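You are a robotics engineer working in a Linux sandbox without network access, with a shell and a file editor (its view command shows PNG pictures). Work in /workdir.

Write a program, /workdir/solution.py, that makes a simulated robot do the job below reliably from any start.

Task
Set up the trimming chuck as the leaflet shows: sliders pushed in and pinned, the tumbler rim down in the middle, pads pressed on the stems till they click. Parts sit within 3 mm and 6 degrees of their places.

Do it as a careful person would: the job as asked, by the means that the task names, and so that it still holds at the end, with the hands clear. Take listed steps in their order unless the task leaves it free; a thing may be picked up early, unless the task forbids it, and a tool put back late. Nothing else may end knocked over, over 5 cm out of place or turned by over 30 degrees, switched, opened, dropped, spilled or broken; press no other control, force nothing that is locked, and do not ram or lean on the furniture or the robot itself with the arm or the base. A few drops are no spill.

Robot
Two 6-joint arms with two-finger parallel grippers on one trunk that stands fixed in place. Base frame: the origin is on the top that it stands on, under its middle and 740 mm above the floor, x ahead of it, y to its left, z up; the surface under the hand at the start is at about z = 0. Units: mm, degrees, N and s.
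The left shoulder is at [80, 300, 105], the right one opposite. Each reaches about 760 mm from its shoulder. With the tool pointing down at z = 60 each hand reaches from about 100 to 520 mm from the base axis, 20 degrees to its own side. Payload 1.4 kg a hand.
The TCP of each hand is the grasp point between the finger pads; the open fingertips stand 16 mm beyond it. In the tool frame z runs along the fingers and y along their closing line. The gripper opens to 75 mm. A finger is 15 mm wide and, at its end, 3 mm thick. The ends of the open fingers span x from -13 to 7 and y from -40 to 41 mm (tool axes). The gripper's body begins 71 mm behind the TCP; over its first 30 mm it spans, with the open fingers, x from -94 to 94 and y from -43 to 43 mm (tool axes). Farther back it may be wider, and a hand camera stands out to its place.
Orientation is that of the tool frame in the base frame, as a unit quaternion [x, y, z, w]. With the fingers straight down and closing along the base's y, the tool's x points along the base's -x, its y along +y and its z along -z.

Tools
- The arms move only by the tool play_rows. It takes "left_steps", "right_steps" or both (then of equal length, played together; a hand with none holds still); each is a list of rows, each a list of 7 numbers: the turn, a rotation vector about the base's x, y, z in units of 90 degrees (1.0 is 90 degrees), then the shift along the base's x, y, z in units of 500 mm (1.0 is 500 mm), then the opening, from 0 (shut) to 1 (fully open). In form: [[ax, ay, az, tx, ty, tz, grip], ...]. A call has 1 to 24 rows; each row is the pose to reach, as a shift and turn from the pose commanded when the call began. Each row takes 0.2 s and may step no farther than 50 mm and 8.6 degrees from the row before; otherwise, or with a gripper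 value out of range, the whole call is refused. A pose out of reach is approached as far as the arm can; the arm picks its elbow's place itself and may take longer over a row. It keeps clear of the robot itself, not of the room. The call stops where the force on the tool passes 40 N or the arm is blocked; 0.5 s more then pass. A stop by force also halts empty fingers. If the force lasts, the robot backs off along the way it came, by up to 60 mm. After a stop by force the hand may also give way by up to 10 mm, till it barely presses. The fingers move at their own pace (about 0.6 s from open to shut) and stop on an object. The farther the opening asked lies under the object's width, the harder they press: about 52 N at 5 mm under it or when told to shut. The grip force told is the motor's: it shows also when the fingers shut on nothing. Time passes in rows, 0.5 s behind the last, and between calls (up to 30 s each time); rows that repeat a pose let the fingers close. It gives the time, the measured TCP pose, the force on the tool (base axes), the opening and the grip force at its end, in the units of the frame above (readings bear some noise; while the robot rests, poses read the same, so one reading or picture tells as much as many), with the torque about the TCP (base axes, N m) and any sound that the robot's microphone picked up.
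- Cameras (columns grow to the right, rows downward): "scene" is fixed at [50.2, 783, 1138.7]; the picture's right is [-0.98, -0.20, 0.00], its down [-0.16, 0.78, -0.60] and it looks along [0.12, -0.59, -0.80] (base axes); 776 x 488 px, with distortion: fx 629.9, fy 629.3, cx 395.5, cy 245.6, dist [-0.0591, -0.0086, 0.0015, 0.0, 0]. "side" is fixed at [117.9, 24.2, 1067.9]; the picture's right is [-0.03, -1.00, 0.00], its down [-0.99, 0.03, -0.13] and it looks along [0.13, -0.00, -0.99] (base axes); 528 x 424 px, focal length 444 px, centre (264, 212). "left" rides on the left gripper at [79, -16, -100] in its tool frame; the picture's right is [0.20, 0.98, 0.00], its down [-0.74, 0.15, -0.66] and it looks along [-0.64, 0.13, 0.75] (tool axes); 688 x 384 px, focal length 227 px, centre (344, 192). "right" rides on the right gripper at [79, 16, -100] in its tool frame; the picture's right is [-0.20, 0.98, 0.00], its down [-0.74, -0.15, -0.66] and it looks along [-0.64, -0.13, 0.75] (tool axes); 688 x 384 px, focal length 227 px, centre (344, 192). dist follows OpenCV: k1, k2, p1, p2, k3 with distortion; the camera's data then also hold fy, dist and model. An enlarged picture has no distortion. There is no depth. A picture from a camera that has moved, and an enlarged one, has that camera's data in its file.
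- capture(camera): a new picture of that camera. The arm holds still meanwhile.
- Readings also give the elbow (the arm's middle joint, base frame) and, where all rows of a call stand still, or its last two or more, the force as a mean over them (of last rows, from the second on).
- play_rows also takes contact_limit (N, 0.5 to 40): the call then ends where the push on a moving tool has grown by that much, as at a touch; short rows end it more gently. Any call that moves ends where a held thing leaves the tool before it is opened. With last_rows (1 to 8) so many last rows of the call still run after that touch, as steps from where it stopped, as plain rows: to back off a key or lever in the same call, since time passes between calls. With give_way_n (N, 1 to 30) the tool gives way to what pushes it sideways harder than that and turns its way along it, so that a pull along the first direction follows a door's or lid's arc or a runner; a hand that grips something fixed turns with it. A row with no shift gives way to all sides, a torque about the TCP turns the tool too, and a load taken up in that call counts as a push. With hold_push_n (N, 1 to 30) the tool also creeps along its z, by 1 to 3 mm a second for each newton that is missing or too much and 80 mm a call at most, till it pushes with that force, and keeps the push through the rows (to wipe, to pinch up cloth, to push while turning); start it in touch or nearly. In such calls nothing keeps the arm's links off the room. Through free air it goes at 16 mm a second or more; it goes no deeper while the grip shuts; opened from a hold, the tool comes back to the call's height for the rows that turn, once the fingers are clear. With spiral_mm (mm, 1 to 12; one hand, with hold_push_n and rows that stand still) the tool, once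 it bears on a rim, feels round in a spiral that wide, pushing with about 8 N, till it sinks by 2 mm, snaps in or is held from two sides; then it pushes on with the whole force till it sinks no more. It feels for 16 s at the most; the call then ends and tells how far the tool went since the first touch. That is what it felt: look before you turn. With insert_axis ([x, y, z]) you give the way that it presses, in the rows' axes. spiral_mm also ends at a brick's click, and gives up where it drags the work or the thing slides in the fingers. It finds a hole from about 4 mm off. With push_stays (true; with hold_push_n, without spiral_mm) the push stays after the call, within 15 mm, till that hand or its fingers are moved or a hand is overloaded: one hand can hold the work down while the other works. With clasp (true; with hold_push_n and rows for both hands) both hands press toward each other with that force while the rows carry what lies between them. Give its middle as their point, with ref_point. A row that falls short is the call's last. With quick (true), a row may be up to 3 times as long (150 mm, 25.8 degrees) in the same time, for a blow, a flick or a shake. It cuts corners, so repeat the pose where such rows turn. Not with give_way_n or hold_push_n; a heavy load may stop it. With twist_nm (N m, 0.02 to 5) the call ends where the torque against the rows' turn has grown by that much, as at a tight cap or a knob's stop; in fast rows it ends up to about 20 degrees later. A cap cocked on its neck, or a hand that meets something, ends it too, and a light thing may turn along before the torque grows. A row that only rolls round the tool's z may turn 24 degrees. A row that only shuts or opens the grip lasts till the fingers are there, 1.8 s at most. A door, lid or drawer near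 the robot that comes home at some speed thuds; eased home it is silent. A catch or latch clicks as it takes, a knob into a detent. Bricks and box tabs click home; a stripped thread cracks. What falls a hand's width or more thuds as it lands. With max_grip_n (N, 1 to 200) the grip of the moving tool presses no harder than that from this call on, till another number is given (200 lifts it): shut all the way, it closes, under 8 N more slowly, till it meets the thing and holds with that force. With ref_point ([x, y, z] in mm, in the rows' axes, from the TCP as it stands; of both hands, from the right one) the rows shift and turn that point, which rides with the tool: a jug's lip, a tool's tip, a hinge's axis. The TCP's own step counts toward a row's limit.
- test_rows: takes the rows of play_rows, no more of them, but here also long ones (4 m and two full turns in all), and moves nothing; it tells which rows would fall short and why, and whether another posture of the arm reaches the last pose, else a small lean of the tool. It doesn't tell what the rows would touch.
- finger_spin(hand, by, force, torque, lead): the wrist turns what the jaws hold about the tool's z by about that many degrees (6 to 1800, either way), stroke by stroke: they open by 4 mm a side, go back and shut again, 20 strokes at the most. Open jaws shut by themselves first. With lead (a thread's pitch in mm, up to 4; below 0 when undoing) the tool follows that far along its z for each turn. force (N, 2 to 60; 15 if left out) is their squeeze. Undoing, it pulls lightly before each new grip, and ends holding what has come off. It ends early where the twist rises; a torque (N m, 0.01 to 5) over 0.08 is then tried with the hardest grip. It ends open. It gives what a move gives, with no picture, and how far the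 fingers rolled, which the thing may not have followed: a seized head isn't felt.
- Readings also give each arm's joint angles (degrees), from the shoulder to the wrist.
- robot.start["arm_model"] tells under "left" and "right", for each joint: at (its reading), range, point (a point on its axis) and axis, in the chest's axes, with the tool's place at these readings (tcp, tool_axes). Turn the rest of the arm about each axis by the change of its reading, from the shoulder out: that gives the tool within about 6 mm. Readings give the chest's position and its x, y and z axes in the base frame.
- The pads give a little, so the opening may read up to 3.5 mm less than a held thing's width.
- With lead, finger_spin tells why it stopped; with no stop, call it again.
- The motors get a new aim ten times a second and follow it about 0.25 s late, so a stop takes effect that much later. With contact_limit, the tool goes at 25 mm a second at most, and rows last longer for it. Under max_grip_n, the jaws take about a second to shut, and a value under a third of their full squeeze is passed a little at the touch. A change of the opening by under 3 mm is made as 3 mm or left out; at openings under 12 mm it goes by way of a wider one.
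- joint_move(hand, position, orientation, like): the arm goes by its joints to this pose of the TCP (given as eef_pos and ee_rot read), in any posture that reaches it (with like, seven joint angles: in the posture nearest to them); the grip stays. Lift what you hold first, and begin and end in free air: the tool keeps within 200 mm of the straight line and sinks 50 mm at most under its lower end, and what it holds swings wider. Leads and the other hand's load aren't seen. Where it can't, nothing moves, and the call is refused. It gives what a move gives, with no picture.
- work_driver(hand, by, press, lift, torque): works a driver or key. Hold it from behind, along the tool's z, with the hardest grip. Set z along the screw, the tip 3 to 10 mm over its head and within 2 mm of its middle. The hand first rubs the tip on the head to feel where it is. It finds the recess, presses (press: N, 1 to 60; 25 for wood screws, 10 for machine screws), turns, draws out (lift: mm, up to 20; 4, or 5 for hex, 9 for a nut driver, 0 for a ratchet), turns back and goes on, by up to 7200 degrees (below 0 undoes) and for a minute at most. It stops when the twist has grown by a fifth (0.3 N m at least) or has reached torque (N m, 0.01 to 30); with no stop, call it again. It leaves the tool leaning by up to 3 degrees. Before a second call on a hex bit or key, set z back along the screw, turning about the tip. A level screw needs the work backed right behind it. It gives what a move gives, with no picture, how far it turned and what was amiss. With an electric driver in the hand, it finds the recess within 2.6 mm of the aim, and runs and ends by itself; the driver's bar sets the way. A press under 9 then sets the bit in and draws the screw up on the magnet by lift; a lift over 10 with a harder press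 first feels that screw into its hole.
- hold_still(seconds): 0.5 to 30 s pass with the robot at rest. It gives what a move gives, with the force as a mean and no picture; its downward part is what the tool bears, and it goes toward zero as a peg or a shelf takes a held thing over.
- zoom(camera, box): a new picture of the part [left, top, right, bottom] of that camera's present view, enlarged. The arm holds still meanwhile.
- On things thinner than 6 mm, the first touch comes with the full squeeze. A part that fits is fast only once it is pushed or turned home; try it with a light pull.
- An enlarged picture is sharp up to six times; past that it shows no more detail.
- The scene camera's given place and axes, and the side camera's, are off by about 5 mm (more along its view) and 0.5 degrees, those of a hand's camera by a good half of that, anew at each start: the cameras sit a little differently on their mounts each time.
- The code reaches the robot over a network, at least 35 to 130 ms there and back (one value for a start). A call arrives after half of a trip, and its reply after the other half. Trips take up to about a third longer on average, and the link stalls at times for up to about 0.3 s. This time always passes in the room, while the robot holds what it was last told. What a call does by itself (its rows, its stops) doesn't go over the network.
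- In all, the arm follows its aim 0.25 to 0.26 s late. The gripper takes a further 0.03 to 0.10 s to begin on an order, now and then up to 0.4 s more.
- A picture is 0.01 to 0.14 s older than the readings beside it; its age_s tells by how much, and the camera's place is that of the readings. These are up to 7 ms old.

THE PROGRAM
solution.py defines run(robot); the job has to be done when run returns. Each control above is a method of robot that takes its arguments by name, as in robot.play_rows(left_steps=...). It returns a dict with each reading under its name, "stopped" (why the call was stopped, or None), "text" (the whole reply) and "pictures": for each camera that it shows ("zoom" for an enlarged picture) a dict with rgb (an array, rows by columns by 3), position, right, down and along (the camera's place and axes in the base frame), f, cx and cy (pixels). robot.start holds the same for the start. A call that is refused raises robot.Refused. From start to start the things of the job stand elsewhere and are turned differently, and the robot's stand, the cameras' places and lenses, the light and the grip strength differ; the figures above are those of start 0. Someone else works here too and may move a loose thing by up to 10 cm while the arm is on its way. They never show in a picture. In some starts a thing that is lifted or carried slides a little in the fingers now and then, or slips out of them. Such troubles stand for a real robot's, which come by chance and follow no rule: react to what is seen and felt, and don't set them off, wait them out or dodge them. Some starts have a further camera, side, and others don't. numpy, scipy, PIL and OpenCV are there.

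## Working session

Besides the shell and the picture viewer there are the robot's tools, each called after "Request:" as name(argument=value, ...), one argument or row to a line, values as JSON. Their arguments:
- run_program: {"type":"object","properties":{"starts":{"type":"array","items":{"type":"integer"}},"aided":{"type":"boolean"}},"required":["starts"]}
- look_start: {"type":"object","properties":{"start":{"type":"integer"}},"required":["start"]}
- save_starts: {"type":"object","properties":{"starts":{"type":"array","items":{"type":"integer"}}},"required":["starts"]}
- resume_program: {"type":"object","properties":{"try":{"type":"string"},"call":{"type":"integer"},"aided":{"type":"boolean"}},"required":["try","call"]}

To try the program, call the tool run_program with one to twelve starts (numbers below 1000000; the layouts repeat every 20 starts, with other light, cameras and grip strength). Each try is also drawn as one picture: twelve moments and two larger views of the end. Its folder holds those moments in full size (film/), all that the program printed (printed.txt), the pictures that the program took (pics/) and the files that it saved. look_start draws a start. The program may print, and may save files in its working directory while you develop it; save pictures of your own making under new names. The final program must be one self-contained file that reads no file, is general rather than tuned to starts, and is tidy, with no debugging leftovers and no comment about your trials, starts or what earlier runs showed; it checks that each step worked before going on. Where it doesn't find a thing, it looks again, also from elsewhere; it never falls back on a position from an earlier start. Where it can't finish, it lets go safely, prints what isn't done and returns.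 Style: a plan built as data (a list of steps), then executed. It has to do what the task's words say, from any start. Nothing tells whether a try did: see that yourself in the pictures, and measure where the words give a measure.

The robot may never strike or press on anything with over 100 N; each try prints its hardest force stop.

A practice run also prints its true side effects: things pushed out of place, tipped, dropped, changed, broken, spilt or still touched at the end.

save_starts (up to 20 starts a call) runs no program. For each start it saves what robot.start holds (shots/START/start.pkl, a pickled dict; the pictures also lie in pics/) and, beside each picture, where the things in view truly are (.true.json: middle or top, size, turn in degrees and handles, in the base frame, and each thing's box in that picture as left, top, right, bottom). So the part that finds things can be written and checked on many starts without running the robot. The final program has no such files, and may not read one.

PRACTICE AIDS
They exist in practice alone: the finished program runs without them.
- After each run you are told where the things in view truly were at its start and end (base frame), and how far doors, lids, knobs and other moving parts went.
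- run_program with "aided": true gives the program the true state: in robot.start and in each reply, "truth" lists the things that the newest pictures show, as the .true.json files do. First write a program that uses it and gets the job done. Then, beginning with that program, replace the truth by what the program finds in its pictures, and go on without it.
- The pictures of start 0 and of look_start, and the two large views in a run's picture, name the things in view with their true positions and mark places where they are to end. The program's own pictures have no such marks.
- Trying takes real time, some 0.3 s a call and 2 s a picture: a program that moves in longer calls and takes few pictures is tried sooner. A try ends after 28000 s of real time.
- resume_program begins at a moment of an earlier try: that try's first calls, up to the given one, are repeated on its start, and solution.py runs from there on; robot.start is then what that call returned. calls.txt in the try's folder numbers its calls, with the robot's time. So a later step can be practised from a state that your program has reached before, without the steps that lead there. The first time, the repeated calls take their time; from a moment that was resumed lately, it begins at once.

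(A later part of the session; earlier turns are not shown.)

```bash
cd /workdir; cat src/e_find.py src/c_xparts.py
```

```text
# ---------------------------------------------------------------- finding the fixture, the leaflet, the fingers

def find_fixture(view):
    """Fits the fixture in a view whose camera is known only roughly, in the robot's frame."""
    poses = flat_poses(np.arange(180, 520, 12), np.arange(-280, 281, 12), np.arange(-60, 60, 12))
    match = functools.partial(shade_match, view, PLATE_SHADES)
    at = poses[match(poses).argmax()]
    at = climb(match, at, at[:3, 3], (3, 3, 5), (8, 8, 12))
    fits = [fit_edges(FIXTURE, at @ channel, [view], belief(3, 8), [8, 6, 4, 3, 2]) for channel in CHANNELS]
    return max(fits, key=lambda fit: fit.count * fit.support)


def find_leaflet(views):
    def match(poses):
        return sum(shade_match(view, LEAFLET_SHADES, poses) for view in views)

    poses = flat_poses(np.arange(145, 290, 8), np.arange(-240, 241, 12), np.arange(-24, 25, 4))
    at = climb(match, poses[match(poses).argmax()], 200 * X, (0.01, 0.01, 3), (6, 8, 0.01))
    return fit_edges(LEAFLET, at, views, belief((0.05, 0.05, 2), (5, 5, 0.1)), [6, 4, 3, 2])


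def find_fingers(views):
    """Fits the open fingers in views whose cameras stand where they are meant to, in the tool frame."""
    camera = views[0].camera
    across = np.arange(-10, 10.1, 0.7)
    poses = [pose(None, camera[:3, :3] @ shift) for shift in itertools.product(across, across, np.arange(-12, 13, 3))]
    at = poses[sum(edge_match(view, OPEN_FINGERS, poses) for view in views).argmax()]
    return fit_edges(OPEN_FINGERS, at, views, belief(0.3, 4), [7, 5, 3, 2], pivot=camera[:3, 3])


# ---------------------------------------------------------------- finding parts

GROUND = Shape([block.corners for block in TABLE.blocks + FIXTURE.blocks])
WORK_AREA = np.array([[-300, -470], [230, 440]])


def colour_ratios(rgb):
    light = np.log(rgb + 4)
    return light[..., :2] - light[..., 1:]


def plate_colour(views):
    """The colour cast of a camera, from the grey plate."""
    points = PLATE_SHADES[0][PLATE_SHADES[1] == 1]
    seen = [sample(view.smooth(), view.project(points))[view.shows(points)] for view in views]
    return np.median(colour_ratios(np.vstack(seen)), 0)


def paint(kind, view):
    """For each pixel, from -1 where it hasn't a kind's colour to 1 where it has."""
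    if kind.name not in view.layers:
        u, v = np.moveaxis(colour_ratios(view.smooth()) - view.cast, -1, 0)
        view.layers[kind.name] = np.clip(kind.tint(u, v) / 0.04, -1, 1) * (view.smooth().max(2) > 22)
    return view.layers[kind.name].astype(np.float32)


def open_pixels(view, distance):
    """Pixels where nothing known stands in front of something this far from the camera."""
    free = np.ones((view.height, view.width), np.uint8)
    for shape, at, _ in view.screens:
        if shape.radius > 100 or np.linalg.norm(carry(at, shape.middle) - view.camera[:3, 3]) < distance:
            free &= 1 - view.silhouette(shape, at)
    return cv2.erode(free, np.ones((3, 3)))


def colour_agreement(kind, at, view):
    """The share of a part's picture that has its colour, less the share of a band round it; and how much is in view."""
    small = view.around(carry(at, kind.painted.middle), kind.painted.radius * 1.5, 64)
    free = open_pixels(small, np.linalg.norm(carry(at, kind.shape.middle) - view.camera[:3, 3])) * small.valid
    whole = small.silhouette(kind.painted, at)
    others = [small.silhouette(shape, place) for shape, place, _ in view.screens if shape is kind.shape]
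    inside, band = whole * free, (cv2.dilate(whole, np.ones((7, 7))) - whole) * free * (1 - np.max(others + [0 * whole], 0))
    colour = (paint(kind, small) + 1) / 2
    return ((colour * inside).sum() / (inside.sum() + 1) - (colour * band).sum() / (band.sum() + 20),
            inside.sum() / (whole.sum() + 1))


def height_over_ground(kind, at):
    return GROUND.gap(carry(at, kind.skin)).min()


def is_upright(at):
    return at[2, 2] > 0.9995


def distance_to(view, point):
    return np.linalg.norm(point - view.camera[:3, 3])


def refit(kind, at, views, prior=None, mm=3.0, pivot=None, expected=None):
    """Fits a part that lies within some mm of a guess. Without a prior, one that stands upright stays so, at its height."""
    if prior is None:
        prior = belief((0.2, 0.2, 8), (3, 3, 0.7)) if is_upright(at) else belief(8, 3)
    middle, radius = carry(at, kind.shape.middle), kind.shape.radius + 12
    views = [view.behind(*view.screens, (FIXTURE, HERE, -1.0)) for view in views]
    scales = [view.f / distance_to(view, middle) for view in views]
    coarse = [view.around(middle, radius, int(4 * radius)) if scale > 2.5 else view for view, scale in zip(views, scales)]
    expected = at if expected is None else expected
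    fit = fit_edges(kind.shape, at, coarse, prior, [max(3, mm * min(max(scales), 2)), 3, 2], pivot, expected)
    if max(scales) > 2.5:
        fit = fit_edges(kind.shape, fit.at, views, prior, [max(scales) * 0.7 + 2, 4, 3], pivot, expected)
    return fit


def merit(kind, fit, views):
    """How well some views bear out a fitted part: near 1 for a true one."""
    socketed = seat_entered(kind, fit.at) is not None or any(not differ(kind, fit.at, hole, 4, 8) for hole in kind.racked)
    afloat = 0 if socketed else max(0, abs(height_over_ground(kind, fit.at)) - 2) / 15
    if kind.tint is None:
        return fit.support - afloat
    agreements, shares = np.array([colour_agreement(kind, fit.at, view) for view in views]).T
    agreement = agreements @ shares / (shares.sum() + 1e-3)
    return (fit.support + agreement) / 2 * min(1, 0.4 + shares.max()) - afloat - 0.04 * (not is_upright(fit.at))


def guesses_for(kind, view, pixel, tries):
    """Some poses, all different, in which a part would cover a patch of its colour."""
    middle = kind.painted.middle
    rough = view.at_height(pixel, BOARD_TOP + middle[2])
    small = view.around(rough, kind.painted.radius * 2.4, 84)
    signal = paint(kind, small) * open_pixels(small, distance_to(view, rough)) * small.valid
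    floors = [0.0, BOARD_TOP] + [PLATE_TOP, CHANNEL_FLOOR] * bool(np.hypot(rough[0], rough[1]) < 150)
    guesses = []
    for rest, floor in itertools.product(kind.rests, floors):
        height = floor - ((kind.shape.corners - middle) @ rest[2]).min()
        at = pose(rest, small.at_height(np.array([small.cx, small.cy]), height) - rest @ middle)
        stamp = small.silhouette(kind.painted, at)[18:-18, 18:-18].astype(np.float32)
        _, score, _, corner = cv2.minMaxLoc(cv2.matchTemplate(signal, stamp, cv2.TM_CCORR))
        place = small.at_height(np.array([small.cx, small.cy]) + corner - 18, height)
        guesses.append((score, pose(rest, place - rest @ middle)))
    guesses = [at for _, at in sorted(guesses, key=lambda guess: -guess[0])]
    guesses = [at for at in guesses[:40 * tries] if abs(height_over_ground(kind, at)) < (3 if is_upright(at) else 6)]
    chosen = [at for at in (*kind.racked, *kind.seats) if covers(kind, at, view, pixel)]
    chosen += [at for at in guesses if is_upright(at)][:1]
    for at in guesses:
        if len(chosen) <= tries and all(differ(kind, at, other, 5, 25) for other in chosen):
            chosen.append(at)
    return chosen


def best_fit(kind, guesses, views):
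    """The pose, fitted from one of the guesses, that the views bear out best, and its merit."""
    fits = [refit(kind, at, views) for at in guesses]
    return max([(fit.at, merit(kind, fit, views)) for fit in fits] + [(HERE, -1)], key=lambda found: found[1])


def offset(kind, a, b):
    """How far two poses of a part lie apart (mm, degrees); a round part's turn about its axis doesn't count."""
    distance = np.linalg.norm(carry(a, kind.shape.middle) - carry(b, kind.shape.middle))
    return distance, angle(a[:3, 2], b[:3, 2]) if kind.round else apart(a, b)[1]


def differ(kind, a, b, mm, degrees):
    distance, turned = offset(kind, a, b)
    return distance > mm or turned > degrees


def seat_entered(kind, at):
    """The seat that a part is in, wholly or in part, or None."""
    for seat, home in enumerate(kind.seats):
        way = kind.way_out(seat)
        share = np.clip((at - home)[:3, 3] @ way / (way @ way), 0, 0.8)
        if not differ(kind, at, shifted(home, share * way), 3, 8):
            return seat
    return None


def covers(kind, at, view, pixel):
    """Whether a pixel lies on or next to a part."""
    sight = carry(at, kind.painted.middle) - view.camera[:3, 3]
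    return np.linalg.norm(np.cross(sight, unit(view.rays(pixel)))) < kind.painted.radius + 4


def stem_guesses(view, count=4):
    """For the places where a picture shows two edges a stem's width apart: the poses that a stem might have there."""
    eye = view.camera[:3, 3]
    grid = np.dstack(np.meshgrid(*[np.arange(-240, 241, 3.0)] * 2, [0]))[:0]
    grid = np.array(list(itertools.product(*(np.arange(-240, 241, 3.0) + centre for centre in eye[:2]), (0,))))
    grid[:, 2] = ground_under(grid)
    grid = grid[view.shows(grid + 8 * Z, 6) & (np.linalg.norm(grid - eye, axis=1) < 290)]
    picture = np.log(cv2.GaussianBlur(view.smooth(), (0, 0), view.f / 300) + 20)
    found = []
    for axis in [Z] + [about(Z, yaw) @ X for yaw in np.arange(0, 180, 7.5)]:
        middles = grid + (6 + 24 * axis[2]) * Z
        across = np.cross(axis, middles - eye)
        across /= np.linalg.norm(across, axis=1, keepdims=True)
        stations = middles[:, None] + np.outer(np.linspace(-15, 15, 5), axis)
        shades = [sample(picture, view.project(stations + mm * across[:, None])) for mm in (-8, -4, 4, 8)] if len(grid) else []
        steps = [np.linalg.norm(outer - inner, axis=2) for outer, inner in zip(shades[::3], shades[1:3])]
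        scores = np.min([step / (step + 0.3) for step in steps], 0).mean(1) if steps else np.zeros(0)
        found += [(scores[k], middles[k], axis) for k in np.argsort(-scores)[:12]]
    places = [(carry(hole, STEM.shape.middle), Z) for hole in (*STEM.racked, *STEM.seats)][:0]
    for _, middle, axis in sorted(found, key=lambda option: -option[0]):
        if len(places) < count and all(np.linalg.norm(middle - other) > 20 for other, _ in places):
            places.append((middle, axis))
    return [[pose(onto(Z, way), middle + (shift - 30) * way) for way in (axis, -axis) for shift in (-7, 0, 7, 14) if way[2] > -1]
            for middle, axis in places]


def patches(kind, view):
    """The middles of patches of a kind's colour that nothing known explains and that may be such a part."""
    coloured = (paint(kind, view) > 0).astype(np.uint8)
    for shape, at, _ in view.screens:
        if shape is kind.shape or shape.radius > 100:
            coloured &= 1 - cv2.dilate(view.silhouette(shape, at), np.ones((5, 5)))
    count, labels, stats, middles = cv2.connectedComponentsWithStats(cv2.morphologyEx(coloured, cv2.MORPH_OPEN, np.ones((3, 3))))
    found = []
    for k in np.argsort(-stats[1:, 4]) + 1:
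        place = view.at_height(middles[k], BOARD_TOP + kind.painted.middle[2])
        depth = carry(inverse(view.camera), place)[2]
        size = stats[k, 4] / (view.f * kind.painted.radius / depth) ** 2
        within = (place[:2] > WORK_AREA[0]).all() and (place[:2] < WORK_AREA[1]).all()
        if within and 0.35 < size < 12 and np.linalg.norm(place - view.camera[:3, 3]) < 400:
            found.append(middles[k])
    return found


# ---------------------------------------------------------------- the parts
# Each part's origin is the middle of its foot, with z up as it sits in the chuck.

def slider_shape():
    def flange(z):
        return np.array([(-27, -13, z), (-24, -15, z), (27, -15, z), (27, 15, z), (-24, 15, z), (-27, 13, z)], float)

    deck, tower = box((-3.2, 27), (-11, 11), (3.8, 7.8)), box((-27, -3.2), (-11, 11), (3.8, 28))
    edges = loop(flange(0)) + loop(flange(3.8))[:5] + list(zip(flange(0), flange(3.8))) + box_edges(tower)
    edges += [edge for edge in box_edges(deck) if edge[1][0] > 0]
    edges += loop(circle(3.8, 7.8, 12) + [PIN_HOLE, 0, 0])
    return Shape([np.vstack([flange(0), flange(3.8)]), deck, tower], edges, spacing=0.94)


def leanings(*tilts, spins=(0,)):
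    """Rotations that tip a part by each tilt towards all sides."""
    return [about(Z, side) @ about(Y, tilt) @ about(Z, spin - side) for tilt in tilts for spin in spins
            for side in (range(0, 360, 15 if tilt > 60 else 45) if tilt % 180 else (0,))]


class Hold:
    """One way to take a part: the tool's pose in the part's frame, the width there, and how unwelcome it is."""

    def __init__(self, tool, width, cost):
        self.tool, self.width, self.cost = tool, width, cost


def holds_at(point, width, spins=(0,), cost=0.0):
    """Holds that pinch a part at a point, leaning by all angles about the closing line, deep or at the fingertips."""
    return [Hold(hand_pose(point, spin, lean) @ pose(None, -np.array(contact)), width, cost + extra + (lean / 30) ** 2)
            for spin in spins for lean in (*range(-170, 181, 10), -135, -55, -45, 45, 55, 135)
            for contact, extra in (((-1, 0, 7.5), 0), ((1, 0, 11.5), 1.5))]


class Kind:
    """What all parts of one sort share.

    tint: how surely a pixel has their colour, from the logarithms of red over green and green over blue.
    rests: the ways in which they may lie.  seats: their places in the chuck.  racked: their places in a rack.
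    On the way to a seat they come down from rise, are guided over the last depth, and then slide inward.
    pushes: the forces to try till they are home."""

    def __init__(self, name, shape, tint, rests, holds, seats, rise, depth, pushes,
                 slide=0.0, clicks=False, painted=None, racked=(), round=True, squeeze=200):
        self.name, self.shape, self.tint, self.rests, self.seats = name, shape, tint, rests, seats
        self.rise, self.depth, self.slide, self.pushes, self.clicks = rise, depth, slide, pushes, clicks
        self.painted, self.racked, self.round, self.squeeze = painted or shape, racked, round, squeeze
        self.spins = np.array([pose(about(Z, spin)) for spin in (YAWS if round else (0,))])
        self.skin = np.vstack([skin(block.corners[::1 if len(block.corners) < 20 else 2], 5) for block in shape.blocks])
        self.holds = [hold for hold in holds
                      if shape.gap(carry(hold.tool, np.vstack(on_both_fingers(FINGER_SKIN, hold.width)))).min() > -2.5]

    def way_out(self, seat):
        """The shift that frees a part from a seat."""
        return self.slide * self.seats[seat][:3, 0] if self.slide else self.depth * Z


def in_channels(radius, z):
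    return [channel @ pose(None, (radius, 0, z)) for channel in CHANNELS]


STEM_HOLE, PIN_HOLE, SLIDER_HOME = -18.0, 15.0, 59.0
PIN_HEAD = [(9, 15), (9, 31), (7, 33)]
PAD_PROFILE = [(14.85, 0), (16.85, 2), (16.85, 18), (14.85, 20)]
YAWS = range(0, 360, 15)

SLIDER = Kind("slider", slider_shape(), round=False,
              tint=lambda u, v: -0.4 - u - v,
              rests=leanings(0, 22, spins=YAWS) + [about(Z, yaw) @ about(axis, tilt) for yaw in YAWS for axis, tilt in
                                                   ((X, 99), (X, -99), (Y, -90), (Y, 146))],
              holds=holds_at((-15, 0, 20), 22, (0, 180)) + holds_at((-15.1, 0, 20.5), 23.8, (90, 270), 0.7),
              seats=in_channels(SLIDER_HOME, CHANNEL_FLOOR), rise=20, depth=4.6, slide=33, pushes=(8, 13, 18))
PIN = Kind("pin", turned_shape([[(2, 0), (3, 1), (3, 15)], PIN_HEAD], [(3, 1)] + PIN_HEAD),
           painted=turned_shape([PIN_HEAD], []),
           tint=lambda u, v: np.minimum(u - 0.33, (0.55 * u - v) * 1.5),
           rests=leanings(0, 25, 70, 90, 180), holds=holds_at((0, 0, 27.5), 18),
           racked=[pose(None, (x, 265, 12.8)) for x in (90, 35, -20)],
           seats=in_channels(SLIDER_HOME + PIN_HOLE, 28.8), rise=30, depth=15, pushes=(8, 13, 18))
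STEM = Kind("stem", turned_shape([[(5, 0), (6, 1), (6, 48)], [(4, 48), (4, 59), (3, 60)]],
                                 [(6, 1), (6, 48), (4, 48), (4, 59), (3, 60)]),
            tint=None, rests=leanings(0, 90), holds=holds_at((0, 0, 39), 12),
            racked=[pose(None, (x, -175, 11.9)) for x in (90, 40, -10)],
            seats=in_channels(SLIDER_HOME + STEM_HOLE, 43.7), rise=36, depth=20, pushes=(8, 13, 18))
TUMBLER = Kind("tumbler", turned_shape([[(28, 0), (21.2, 83), (19.3, 85)]], [(28, 0), (21.2, 83), (19.3, 85)], 1.5),
               tint=lambda u, v: np.minimum(np.minimum(u - 0.34, v - 0.6 * u), 0.8 - v),
               rests=leanings(0, 16, 95, 180), squeeze=18,
               holds=holds_at((0, 0, 68), 45.5) + holds_at((0, 0, 54), 47.5, cost=0.5),
               seats=[pose(None, (0, 0, PLATE_TOP))], rise=86, depth=36, pushes=(3, 5))
PAD = Kind("pad", turned_shape([PAD_PROFILE], [(4.5, 0)] + PAD_PROFILE),
           tint=lambda u, v: (v - 1.2 * u - 0.45) / 2,
           rests=leanings(0, 20, 40, 90, 140, 180), holds=holds_at((0, 0, 12.5), 33),
           seats=in_channels(SLIDER_HOME + STEM_HOLE, 91.7), rise=30, depth=12, pushes=(14, 20, 26, 32), clicks=True)
KINDS = [SLIDER, PIN, STEM, TUMBLER, PAD]


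class Part:
    """One part: where it lies and the views that tell so, or which arm holds it and how."""

    def __init__(self, kind, at, merit, views):
        self.kind, self.at, self.merit, self.views = kind, at, merit, views
        self.holder, self.in_hand, self.width = None, None, None
        self.seat, self.clicked = None, False

    def place(self):
        return self.holder.tool() @ self.in_hand if self.holder else self.at

    def middle(self):
        return carry(self.place(), self.kind.shape.middle)

    def corners(self):
        return carry(self.place(), self.kind.shape.corners)

    def doubt(self):
        return 0.0 if self.seat is not None else 1.5 if self.merit > 0.72 else 5.0

    def skin_in_hand(self):
        return carry(self.in_hand, self.kind.skin)
```

```bash
cd /workdir; cat src/f_arm.py src/g_room.py src/d_cal.py
```

```text
# ---------------------------------------------------------------- moving an arm

PARKED = {"left": np.radians([30, -22, 20, -24, 0, 0]), "right": np.radians([-30, -22, 20, -24, 0, 0])}


class Setback(Exception):
    """A move that didn't go as meant; the step that made it may be tried again."""


def joint_friction(q):
    """How far each joint usually trails its command while it turns."""
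    return np.radians([0.3, 0.05, 0.1, 0.45, 0.42, 0.42] + [0, 0.8, 0.6, 0.3, 0, 0] * abs(gravity_levers(q)))


class Arm:
    """One arm: q is what its joints read, meant is where they should be, and aim is their command.

    The joints are soft and stick, so each is commanded past its goal by what it is known to trail."""

    STIFFNESS = np.array([80, 80, 80, 10, 10, 10.0])
    ROCKING = 1.4 * np.array([1, 1, -1, 1, -1, -1])

    def __init__(self, robot, side):
        self.robot, self.side = robot, side
        self.calibration = Calibration(side)
        self.trim = HERE
        self.cast = np.zeros(2)
        self.grip = FULL_OPENING
        self.load = None
        self.mishaps = []
        self.sag, self.sense = np.zeros(6), np.zeros(6)
        self.read(robot.start)
        self.aim = self.meant = self.q

    def read(self, reply):
        told = pose(Rotation.from_quat(reply[self.side + "_ee_rot"]).as_matrix(), reply[self.side + "_eef_pos"])
        q = joints_for(self.side, told)
        self.q = q if np.isfinite(q).all() else self.q
        self.opening = reply[self.side + "_opening"]
        if self.load and any(sound in str(reply.get("heard")) for sound in ("click", "snap")):
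            self.load.clicked = True
        self.reply = reply

    def tool(self, q=None):
        return self.trim @ self.calibration.links(self.q if q is None else q)[2]

    def camera(self):
        return self.tool() @ self.calibration.mount

    def width(self):
        """The true gap between the fingers."""
        return self.load.width if self.load else self.opening

    def still_holds(self):
        return self.opening > max(4, self.load.width - 8)

    def is_parked(self):
        return abs(self.q - PARKED[self.side]).max() < 0.1

    def joints(self, tool, margin=1.5):
        """The readings for a tool pose, or None where the arm can't take it."""
        q = self.calibration.joints(inverse(self.trim) @ tool)
        return q if slack(self.side, q) > margin else None

    def line(self, goal, step):
        """Readings along a straight move of the tool."""
        start = self.tool(self.meant)
        distance, degrees = apart(start, goal)
        count = int(max(distance / step, degrees / 4)) + 1
        path = [self.joints(between(start, goal, (k + 1) / count), 0) for k in range(count)]
        if any(q is None for q in path):
            raise Setback(f"the {self.side} arm can't reach")
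        return path

    def rebase(self, rise=0.0):
        """Commands the arm to where it stands, so that its command is known again."""
        aim = self.q - np.radians([0, rise, 0, 0, 0, 0])
        told = tool_at(self.side, aim)
        try:
            self.read(self.robot.joint_move(hand=self.side, position=told[:3, 3].tolist(),
                                            orientation=Rotation.from_matrix(told[:3, :3]).as_quat().tolist()))
        except self.robot.Refused:
            print(f"The {self.side} arm goes on from its last command.")
        self.aim = self.meant = aim

    def rows_between(self, start, end):
        for count in itertools.count(int(abs(end - start).max() / 0.12) + 1):
            rows = np.linspace(start, end, count + 1)
            tools = [tool_at(self.side, row) for row in rows]
            if (np.array([apart(a, b) for a, b in zip(tools, tools[1:])]) < (40, 7)).all():
                return list(rows[1:])

    def play(self, aims, **options):
        """Commands the joints through these angles, in rows that are short enough."""
        rows, last = [], self.aim
        for aim in np.clip(aims, *JOINT_RANGE[self.side].T):
            rows += self.rows_between(last, aim)
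            last = aim
        for first in range(0, len(rows), 24):
            start = tool_at(self.side, self.aim)
            steps = [[*turn_vector(p @ inverse(start)) / (math.pi / 2), *(p[:3, 3] - start[:3, 3]) / 500,
                      self.grip / FULL_OPENING] for p in (tool_at(self.side, row) for row in rows[first:first + 24])]
            self.read(self.robot.play_rows(**{self.side + "_steps": np.array(steps).tolist()}, **options))
            self.aim = rows[first:first + 24][-1]
            if self.reply["stopped"]:
                reason = self.reply["stopped"]
                self.rebase()
                raise Setback(f"the {self.side} arm was stopped: {reason}")

    def follow(self, path, rest=1, lead=0.0):
        """Moves along joint angles, and waits some rows at their end."""
        aims = []
        for q in path:
            moving = abs(q - self.meant) > math.radians(0.08)
            self.sense = np.where(moving, np.sign(q - self.meant), self.sense)
            self.meant = np.where(moving, q, self.meant)
            aims.append(q + self.sag + joint_friction(q) * self.sense + lead)
        self.play(aims + aims[-1:] * rest)

    def glide(self, goal, step=10, rest=1):
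        self.follow(self.line(goal, step), rest)

    def approach(self, goal, point, trust):
        """Comes down on a goal with a slight turn about a point, and gives by how much it misses that point.

        All joints slide all the way, so they always end on the same side of their play and friction.
        The miss is made up for from now on, by the share that trust gives."""
        end = self.line(goal, math.inf)[-1]
        axes = self.calibration.links(end)[1]
        twists = [np.radians([pitch, 1.2, roll]) @ axes[3:] for pitch in (0, 1.2, -1.2) for roll in (1.2, -1.2)]
        starts = [q for q in (self.joints(moved(goal, np.r_[twist, 8 * Z], point), 0) for twist in twists) if q is not None]
        start = max(starts, key=lambda q: min(0.016, *abs(end - q) * [1.8, 1, 1, 1, 1, 1]), default=end)
        self.follow([start, start, *np.linspace(start, end, 8)[1:]])
        self.sag = self.sag + trust * np.clip(end - self.q, -0.012, 0.012)
        print('     approach',carry(self.tool() @ inverse(goal), point) - point,np.degrees(end-start))  #DBG
        return carry(self.tool() @ inverse(goal), point) - point

    def settle(self, goal, point, tolerance):
        """Comes down on a goal again and again till a point that rides with the tool is near enough."""
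        for attempt in range(5):
            miss = self.approach(goal, point, 0.45 if attempt < 2 else 0.3)
            if math.hypot(miss[0], miss[1]) < tolerance * (1 + attempt / 5) and abs(miss[2]) < tolerance + 1.5:
                break

    def lead_for(self, force, point):
        """How far to command each joint past its place so that the tool pushes at a point with a force."""
        points, axes, _ = self.calibration.links(self.q)
        return np.cross(axes, point - points) @ force / 1000 / self.STIFFNESS

    def short_of(self, goal, along):
        return (goal[:3, 3] - self.tool()[:3, 3]) @ unit(along)

    def press(self, goal, point, push, bearing=0.0):
        """Pushes at a point in the tool frame with a force, rocking a little, and keeps to the force's line through a goal."""
        self.meant = self.line(shifted(goal, -self.short_of(goal, push) * unit(push)), math.inf)[-1]
        self.sense = np.zeros(6)
        steady = self.meant + self.sag + self.lead_for(push + bearing, carry(self.tool(), point))
        rise = np.linspace(self.aim, steady, int(abs(steady - self.aim).max() / 0.02) + 2)[1:]
        self.play([*rise, *(steady + sign * self.ROCKING * joint_friction(self.q) for sign in (1, -1, 1, -1, 0.5, 0))])
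        print('     press %.1f N short %.1f'%(np.linalg.norm(push),self.short_of(goal,push)),self.tool()[:3,3]-goal[:3,3],self.reply[self.side+'_ft_force'],self.reply.get('heard'))  #DBG
        return self.short_of(goal, push)

    def relax(self):
        """Takes the push off the tool where it stands."""
        self.meant, self.sense = self.q, np.zeros(6)
        self.play(list(np.linspace(self.aim, self.q, int(abs(self.aim - self.q).max() / 0.03) + 2)[1:]))

    def set_grip(self, opening, **options):
        self.grip = float(np.clip(opening, 0, FULL_OPENING))
        self.play([self.aim] * 3, **options)


# ---------------------------------------------------------------- keeping clear

class Obstacles:
    """Placed shapes that an arm has to keep clear of."""

    def __init__(self, placed):
        self.planes, middles, halves = [], [], []
        for shape, at, grown in placed:
            for block in shape.blocks:
                normals = block.planes[:, :3] @ at[:3, :3].T
                self.planes.append((normals, block.planes[:, 3] - normals @ at[:3, 3] - grown))
                corners = carry(at, block.corners)
                middles.append((corners.max(0) + corners.min(0)) / 2)
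                halves.append((corners.max(0) - corners.min(0)) / 2 + grown)
        self.middles, self.halves = np.array(middles), np.array(halves)

    def room(self, points, needs, enough=12.0):
        """The least room that any point has beyond what it needs, counted up to enough."""
        reach = needs.max() + enough
        low, high = points.min(0), points.max(0)
        near = (abs(self.middles - (low + high) / 2) < self.halves + (high - low) / 2 + reach).all(1)
        for k in np.flatnonzero(near):
            normals, offsets = self.planes[k]
            gaps = np.maximum((abs(points - self.middles[k]) - self.halves[k]).max(1), -50) - needs
            close = gaps < enough
            if close.any():
                enough = min(enough, np.maximum((points[close] @ normals.T + offsets).max(1) - needs[close], gaps[close]).min())
        return enough

    def hand_room(self, arm, q, opening, load=None, enough=12.0):
        """The room round an arm at these readings, and round what it carries (points in the tool frame)."""
        (_, shoulder, elbow, knuckle, wrist, _), axes, tool = arm.calibration.links(q)
        points, needs = hand_skin(arm.side, round(opening))
        points = carry(tool, points)
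        for group in (points[:, 2] < 60, points[:, 2] >= 60):
            if group.any():
                enough = self.room(points[group], needs[group], enough)
        along = np.clip((points[::8] - shoulder) @ (elbow - shoulder) / UPPER_ARM ** 2, 0, 1)
        enough = min(enough, np.linalg.norm(points[::8] - shoulder - np.outer(along, elbow - shoulder), axis=1).min() - 50)
        limbs = np.vstack([np.linspace(elbow, knuckle, 7), wrist, wrist + 45 * axes[4]])
        enough = self.room(limbs, np.full(len(limbs), 48.0), enough)
        if load is not None:
            enough = self.room(carry(tool, load), np.ones(len(load)), enough)
        return enough


LIFTS = np.radians([(0, *lift, 0, 0) for lift in ((0, 0, 0), (-7, 0, 3), (-14, 0, 6), (-18, 12, 4), (-24, 0, 8),
                                                  (-30, 18, 4), (-38, 8, 8))])
SWEEP = np.array([450, 450, 350, 250, 200, 130])


def route(arm, goal, obstacles, overhead):
    """Joint angles that lead an arm, with what it holds, to the goal through free air; None where none are found.

    It rises, crosses and comes down. A long crossing clears the overhead obstacles as well if it can."""
    opening, load = max(arm.grip, arm.width()), arm.load and arm.load.skin_in_hand()
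    low, high = (JOINT_RANGE[arm.side] + [0.05, -0.05]).T
    ups, downs = ([tuple(end)] + [tuple(np.clip(end + lift, low, high)) for lift in LIFTS[1:]] for end in (arm.q, goal))
    tight = {end: min(obstacles.hand_room(arm, np.array(end), opening, load) - 1, 10) for end in (ups[0], downs[0])}

    @functools.lru_cache(None)
    def clear(start, end, things):
        a, b = np.array(start), np.array(end)
        count = int(abs(b - a) @ SWEEP / 18) + 1
        coarse_first = sorted(range(1, count + 1), key=lambda k: -(k & -k))
        return all(things.hand_room(arm, a + k / count * (b - a), opening, load)
                   >= min(10, tight.get(start, 10) + k, tight.get(end, 10) + count - k) for k in coarse_first)

    far = apart(arm.tool(), arm.tool(goal))[0] > 90
    for crossing in [overhead] * bool(far) + [obstacles]:
        for i, k in sorted(itertools.product(range(len(LIFTS)), repeat=2), key=lambda pair: max(pair) + sum(pair)):
            if (clear(ups[i], downs[k], crossing) and (i == 0 or clear(ups[0], ups[i], obstacles))
                    and (k == 0 or clear(downs[k], downs[0], obstacles))):
                return [np.array(q) for q in [ups[i]] * bool(i) + [downs[k]] * bool(k)] + [goal]
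    return None


# ---------------------------------------------------------------- arm calibration

def camera_mount(side):
    s = 1 if side == "left" else -1
    axes = np.array([[0.2029 * s, 0.9792, 0], [-0.7384, 0.153 * s, -0.6568], [-0.6431, 0.1332 * s, 0.7541]]).T
    u, _, vt = np.linalg.svd(axes)
    return pose(u @ vt, [78.6, -16.2 * s, -99.8])


def gravity_levers(q):
    """How hard the hand's weight bears on each joint, as a share of the most it can."""
    upper, fore, hand = np.cumsum(q[..., 1:4], -1).T
    wrist = -150 * np.sin(hand)
    elbow = wrist + FOREARM[0] * np.cos(fore) + FOREARM[2] * np.sin(fore)
    levers = np.zeros_like(q)
    levers[..., 1:4] = np.array([(elbow + UPPER_ARM * np.sin(upper)) / 400, elbow / 300, wrist / 120]).T
    return levers


class Calibration:
    """Where an arm truly is in the fixture's frame at given joint readings, learnt from its camera's views.

    Unknowns: the six joints' offsets and sags, the tilt and shift of the arm's foot."""

    SPREAD = np.r_[np.radians([4] + [2.5] * 5), np.radians([0.6] * 6), np.radians([0.15, 0.15, 0.01]), 25, 25, 2]
    SCATTER = np.r_[np.radians([0.15] * 3), [0.5] * 3]

    def __init__(self, side):
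        self.side = side
        self.mount = camera_mount(side)
        self.restart(np.eye(4))

    def restart(self, base):
        self.first_base = self.base = base
        self.x = np.zeros(len(self.SPREAD))
        self.covariance = np.diag(self.SPREAD ** 2)
        self.sightings = []

    def foot(self):
        return carry(self.base, ARM_FOOT[self.side])

    def links(self, q):
        bent = q + self.x[:6]
        points, axes, tool = links(self.side, bent + self.x[6:12] * gravity_levers(bent))
        return carry(self.base, points), axes @ self.base[:3, :3].T, self.base @ tool

    def joints(self, tool):
        """The readings at which the tool truly has this pose."""
        q = joints_for(self.side, inverse(self.base) @ tool)
        return q - self.x[:6] - self.x[6:12] * gravity_levers(q)

    def camera(self, q):
        """The camera's pose, and how each unknown turns and shifts it."""
        points, axes, tool = self.links(q)
        camera = tool @ self.mount
        joint = np.r_[axes.T, np.cross(axes, camera[:3, 3] - points).T]
        foot = np.eye(6)
        foot[3:, :3] = np.cross(np.eye(3), camera[:3, 3] - points[0]).T
        return camera, np.c_[joint, joint * gravity_levers(q), foot]

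    def doubt(self, q):
        terms = self.camera(q)[1]
        return terms @ self.covariance @ terms.T + np.diag(self.SCATTER ** 2)

    def learn(self, q, camera, information):
        scatter = np.linalg.inv(information + 1e-6 * np.eye(6)) + np.diag(self.SCATTER ** 2)
        self.sightings = [s for s in self.sightings if abs(s[0] - q).max() > 0.05][-59:]
        self.sightings.append((q, camera, np.linalg.inv(scatter)))
        for _ in range(3 if len(self.sightings) < 6 else 1):
            self.solve()

    def solve(self):
        information = np.diag(self.SPREAD ** -2.0)
        pull = -information @ self.x
        for q, camera, weight in self.sightings:
            guess, terms = self.camera(q)
            miss = np.r_[turn_vector(camera @ inverse(guess)), camera[:3, 3] - guess[:3, 3]]
            if len(self.sightings) > 5:
                weight = weight / (1 + miss @ weight @ miss / 30)
            information += terms.T @ weight @ terms
            pull += terms.T @ weight @ miss
        self.covariance = np.linalg.inv(information)
        self.x = self.x + self.covariance @ pull
        self.base = moved(self.first_base, self.x[12:], carry(self.first_base, ARM_FOOT[self.side]))
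```

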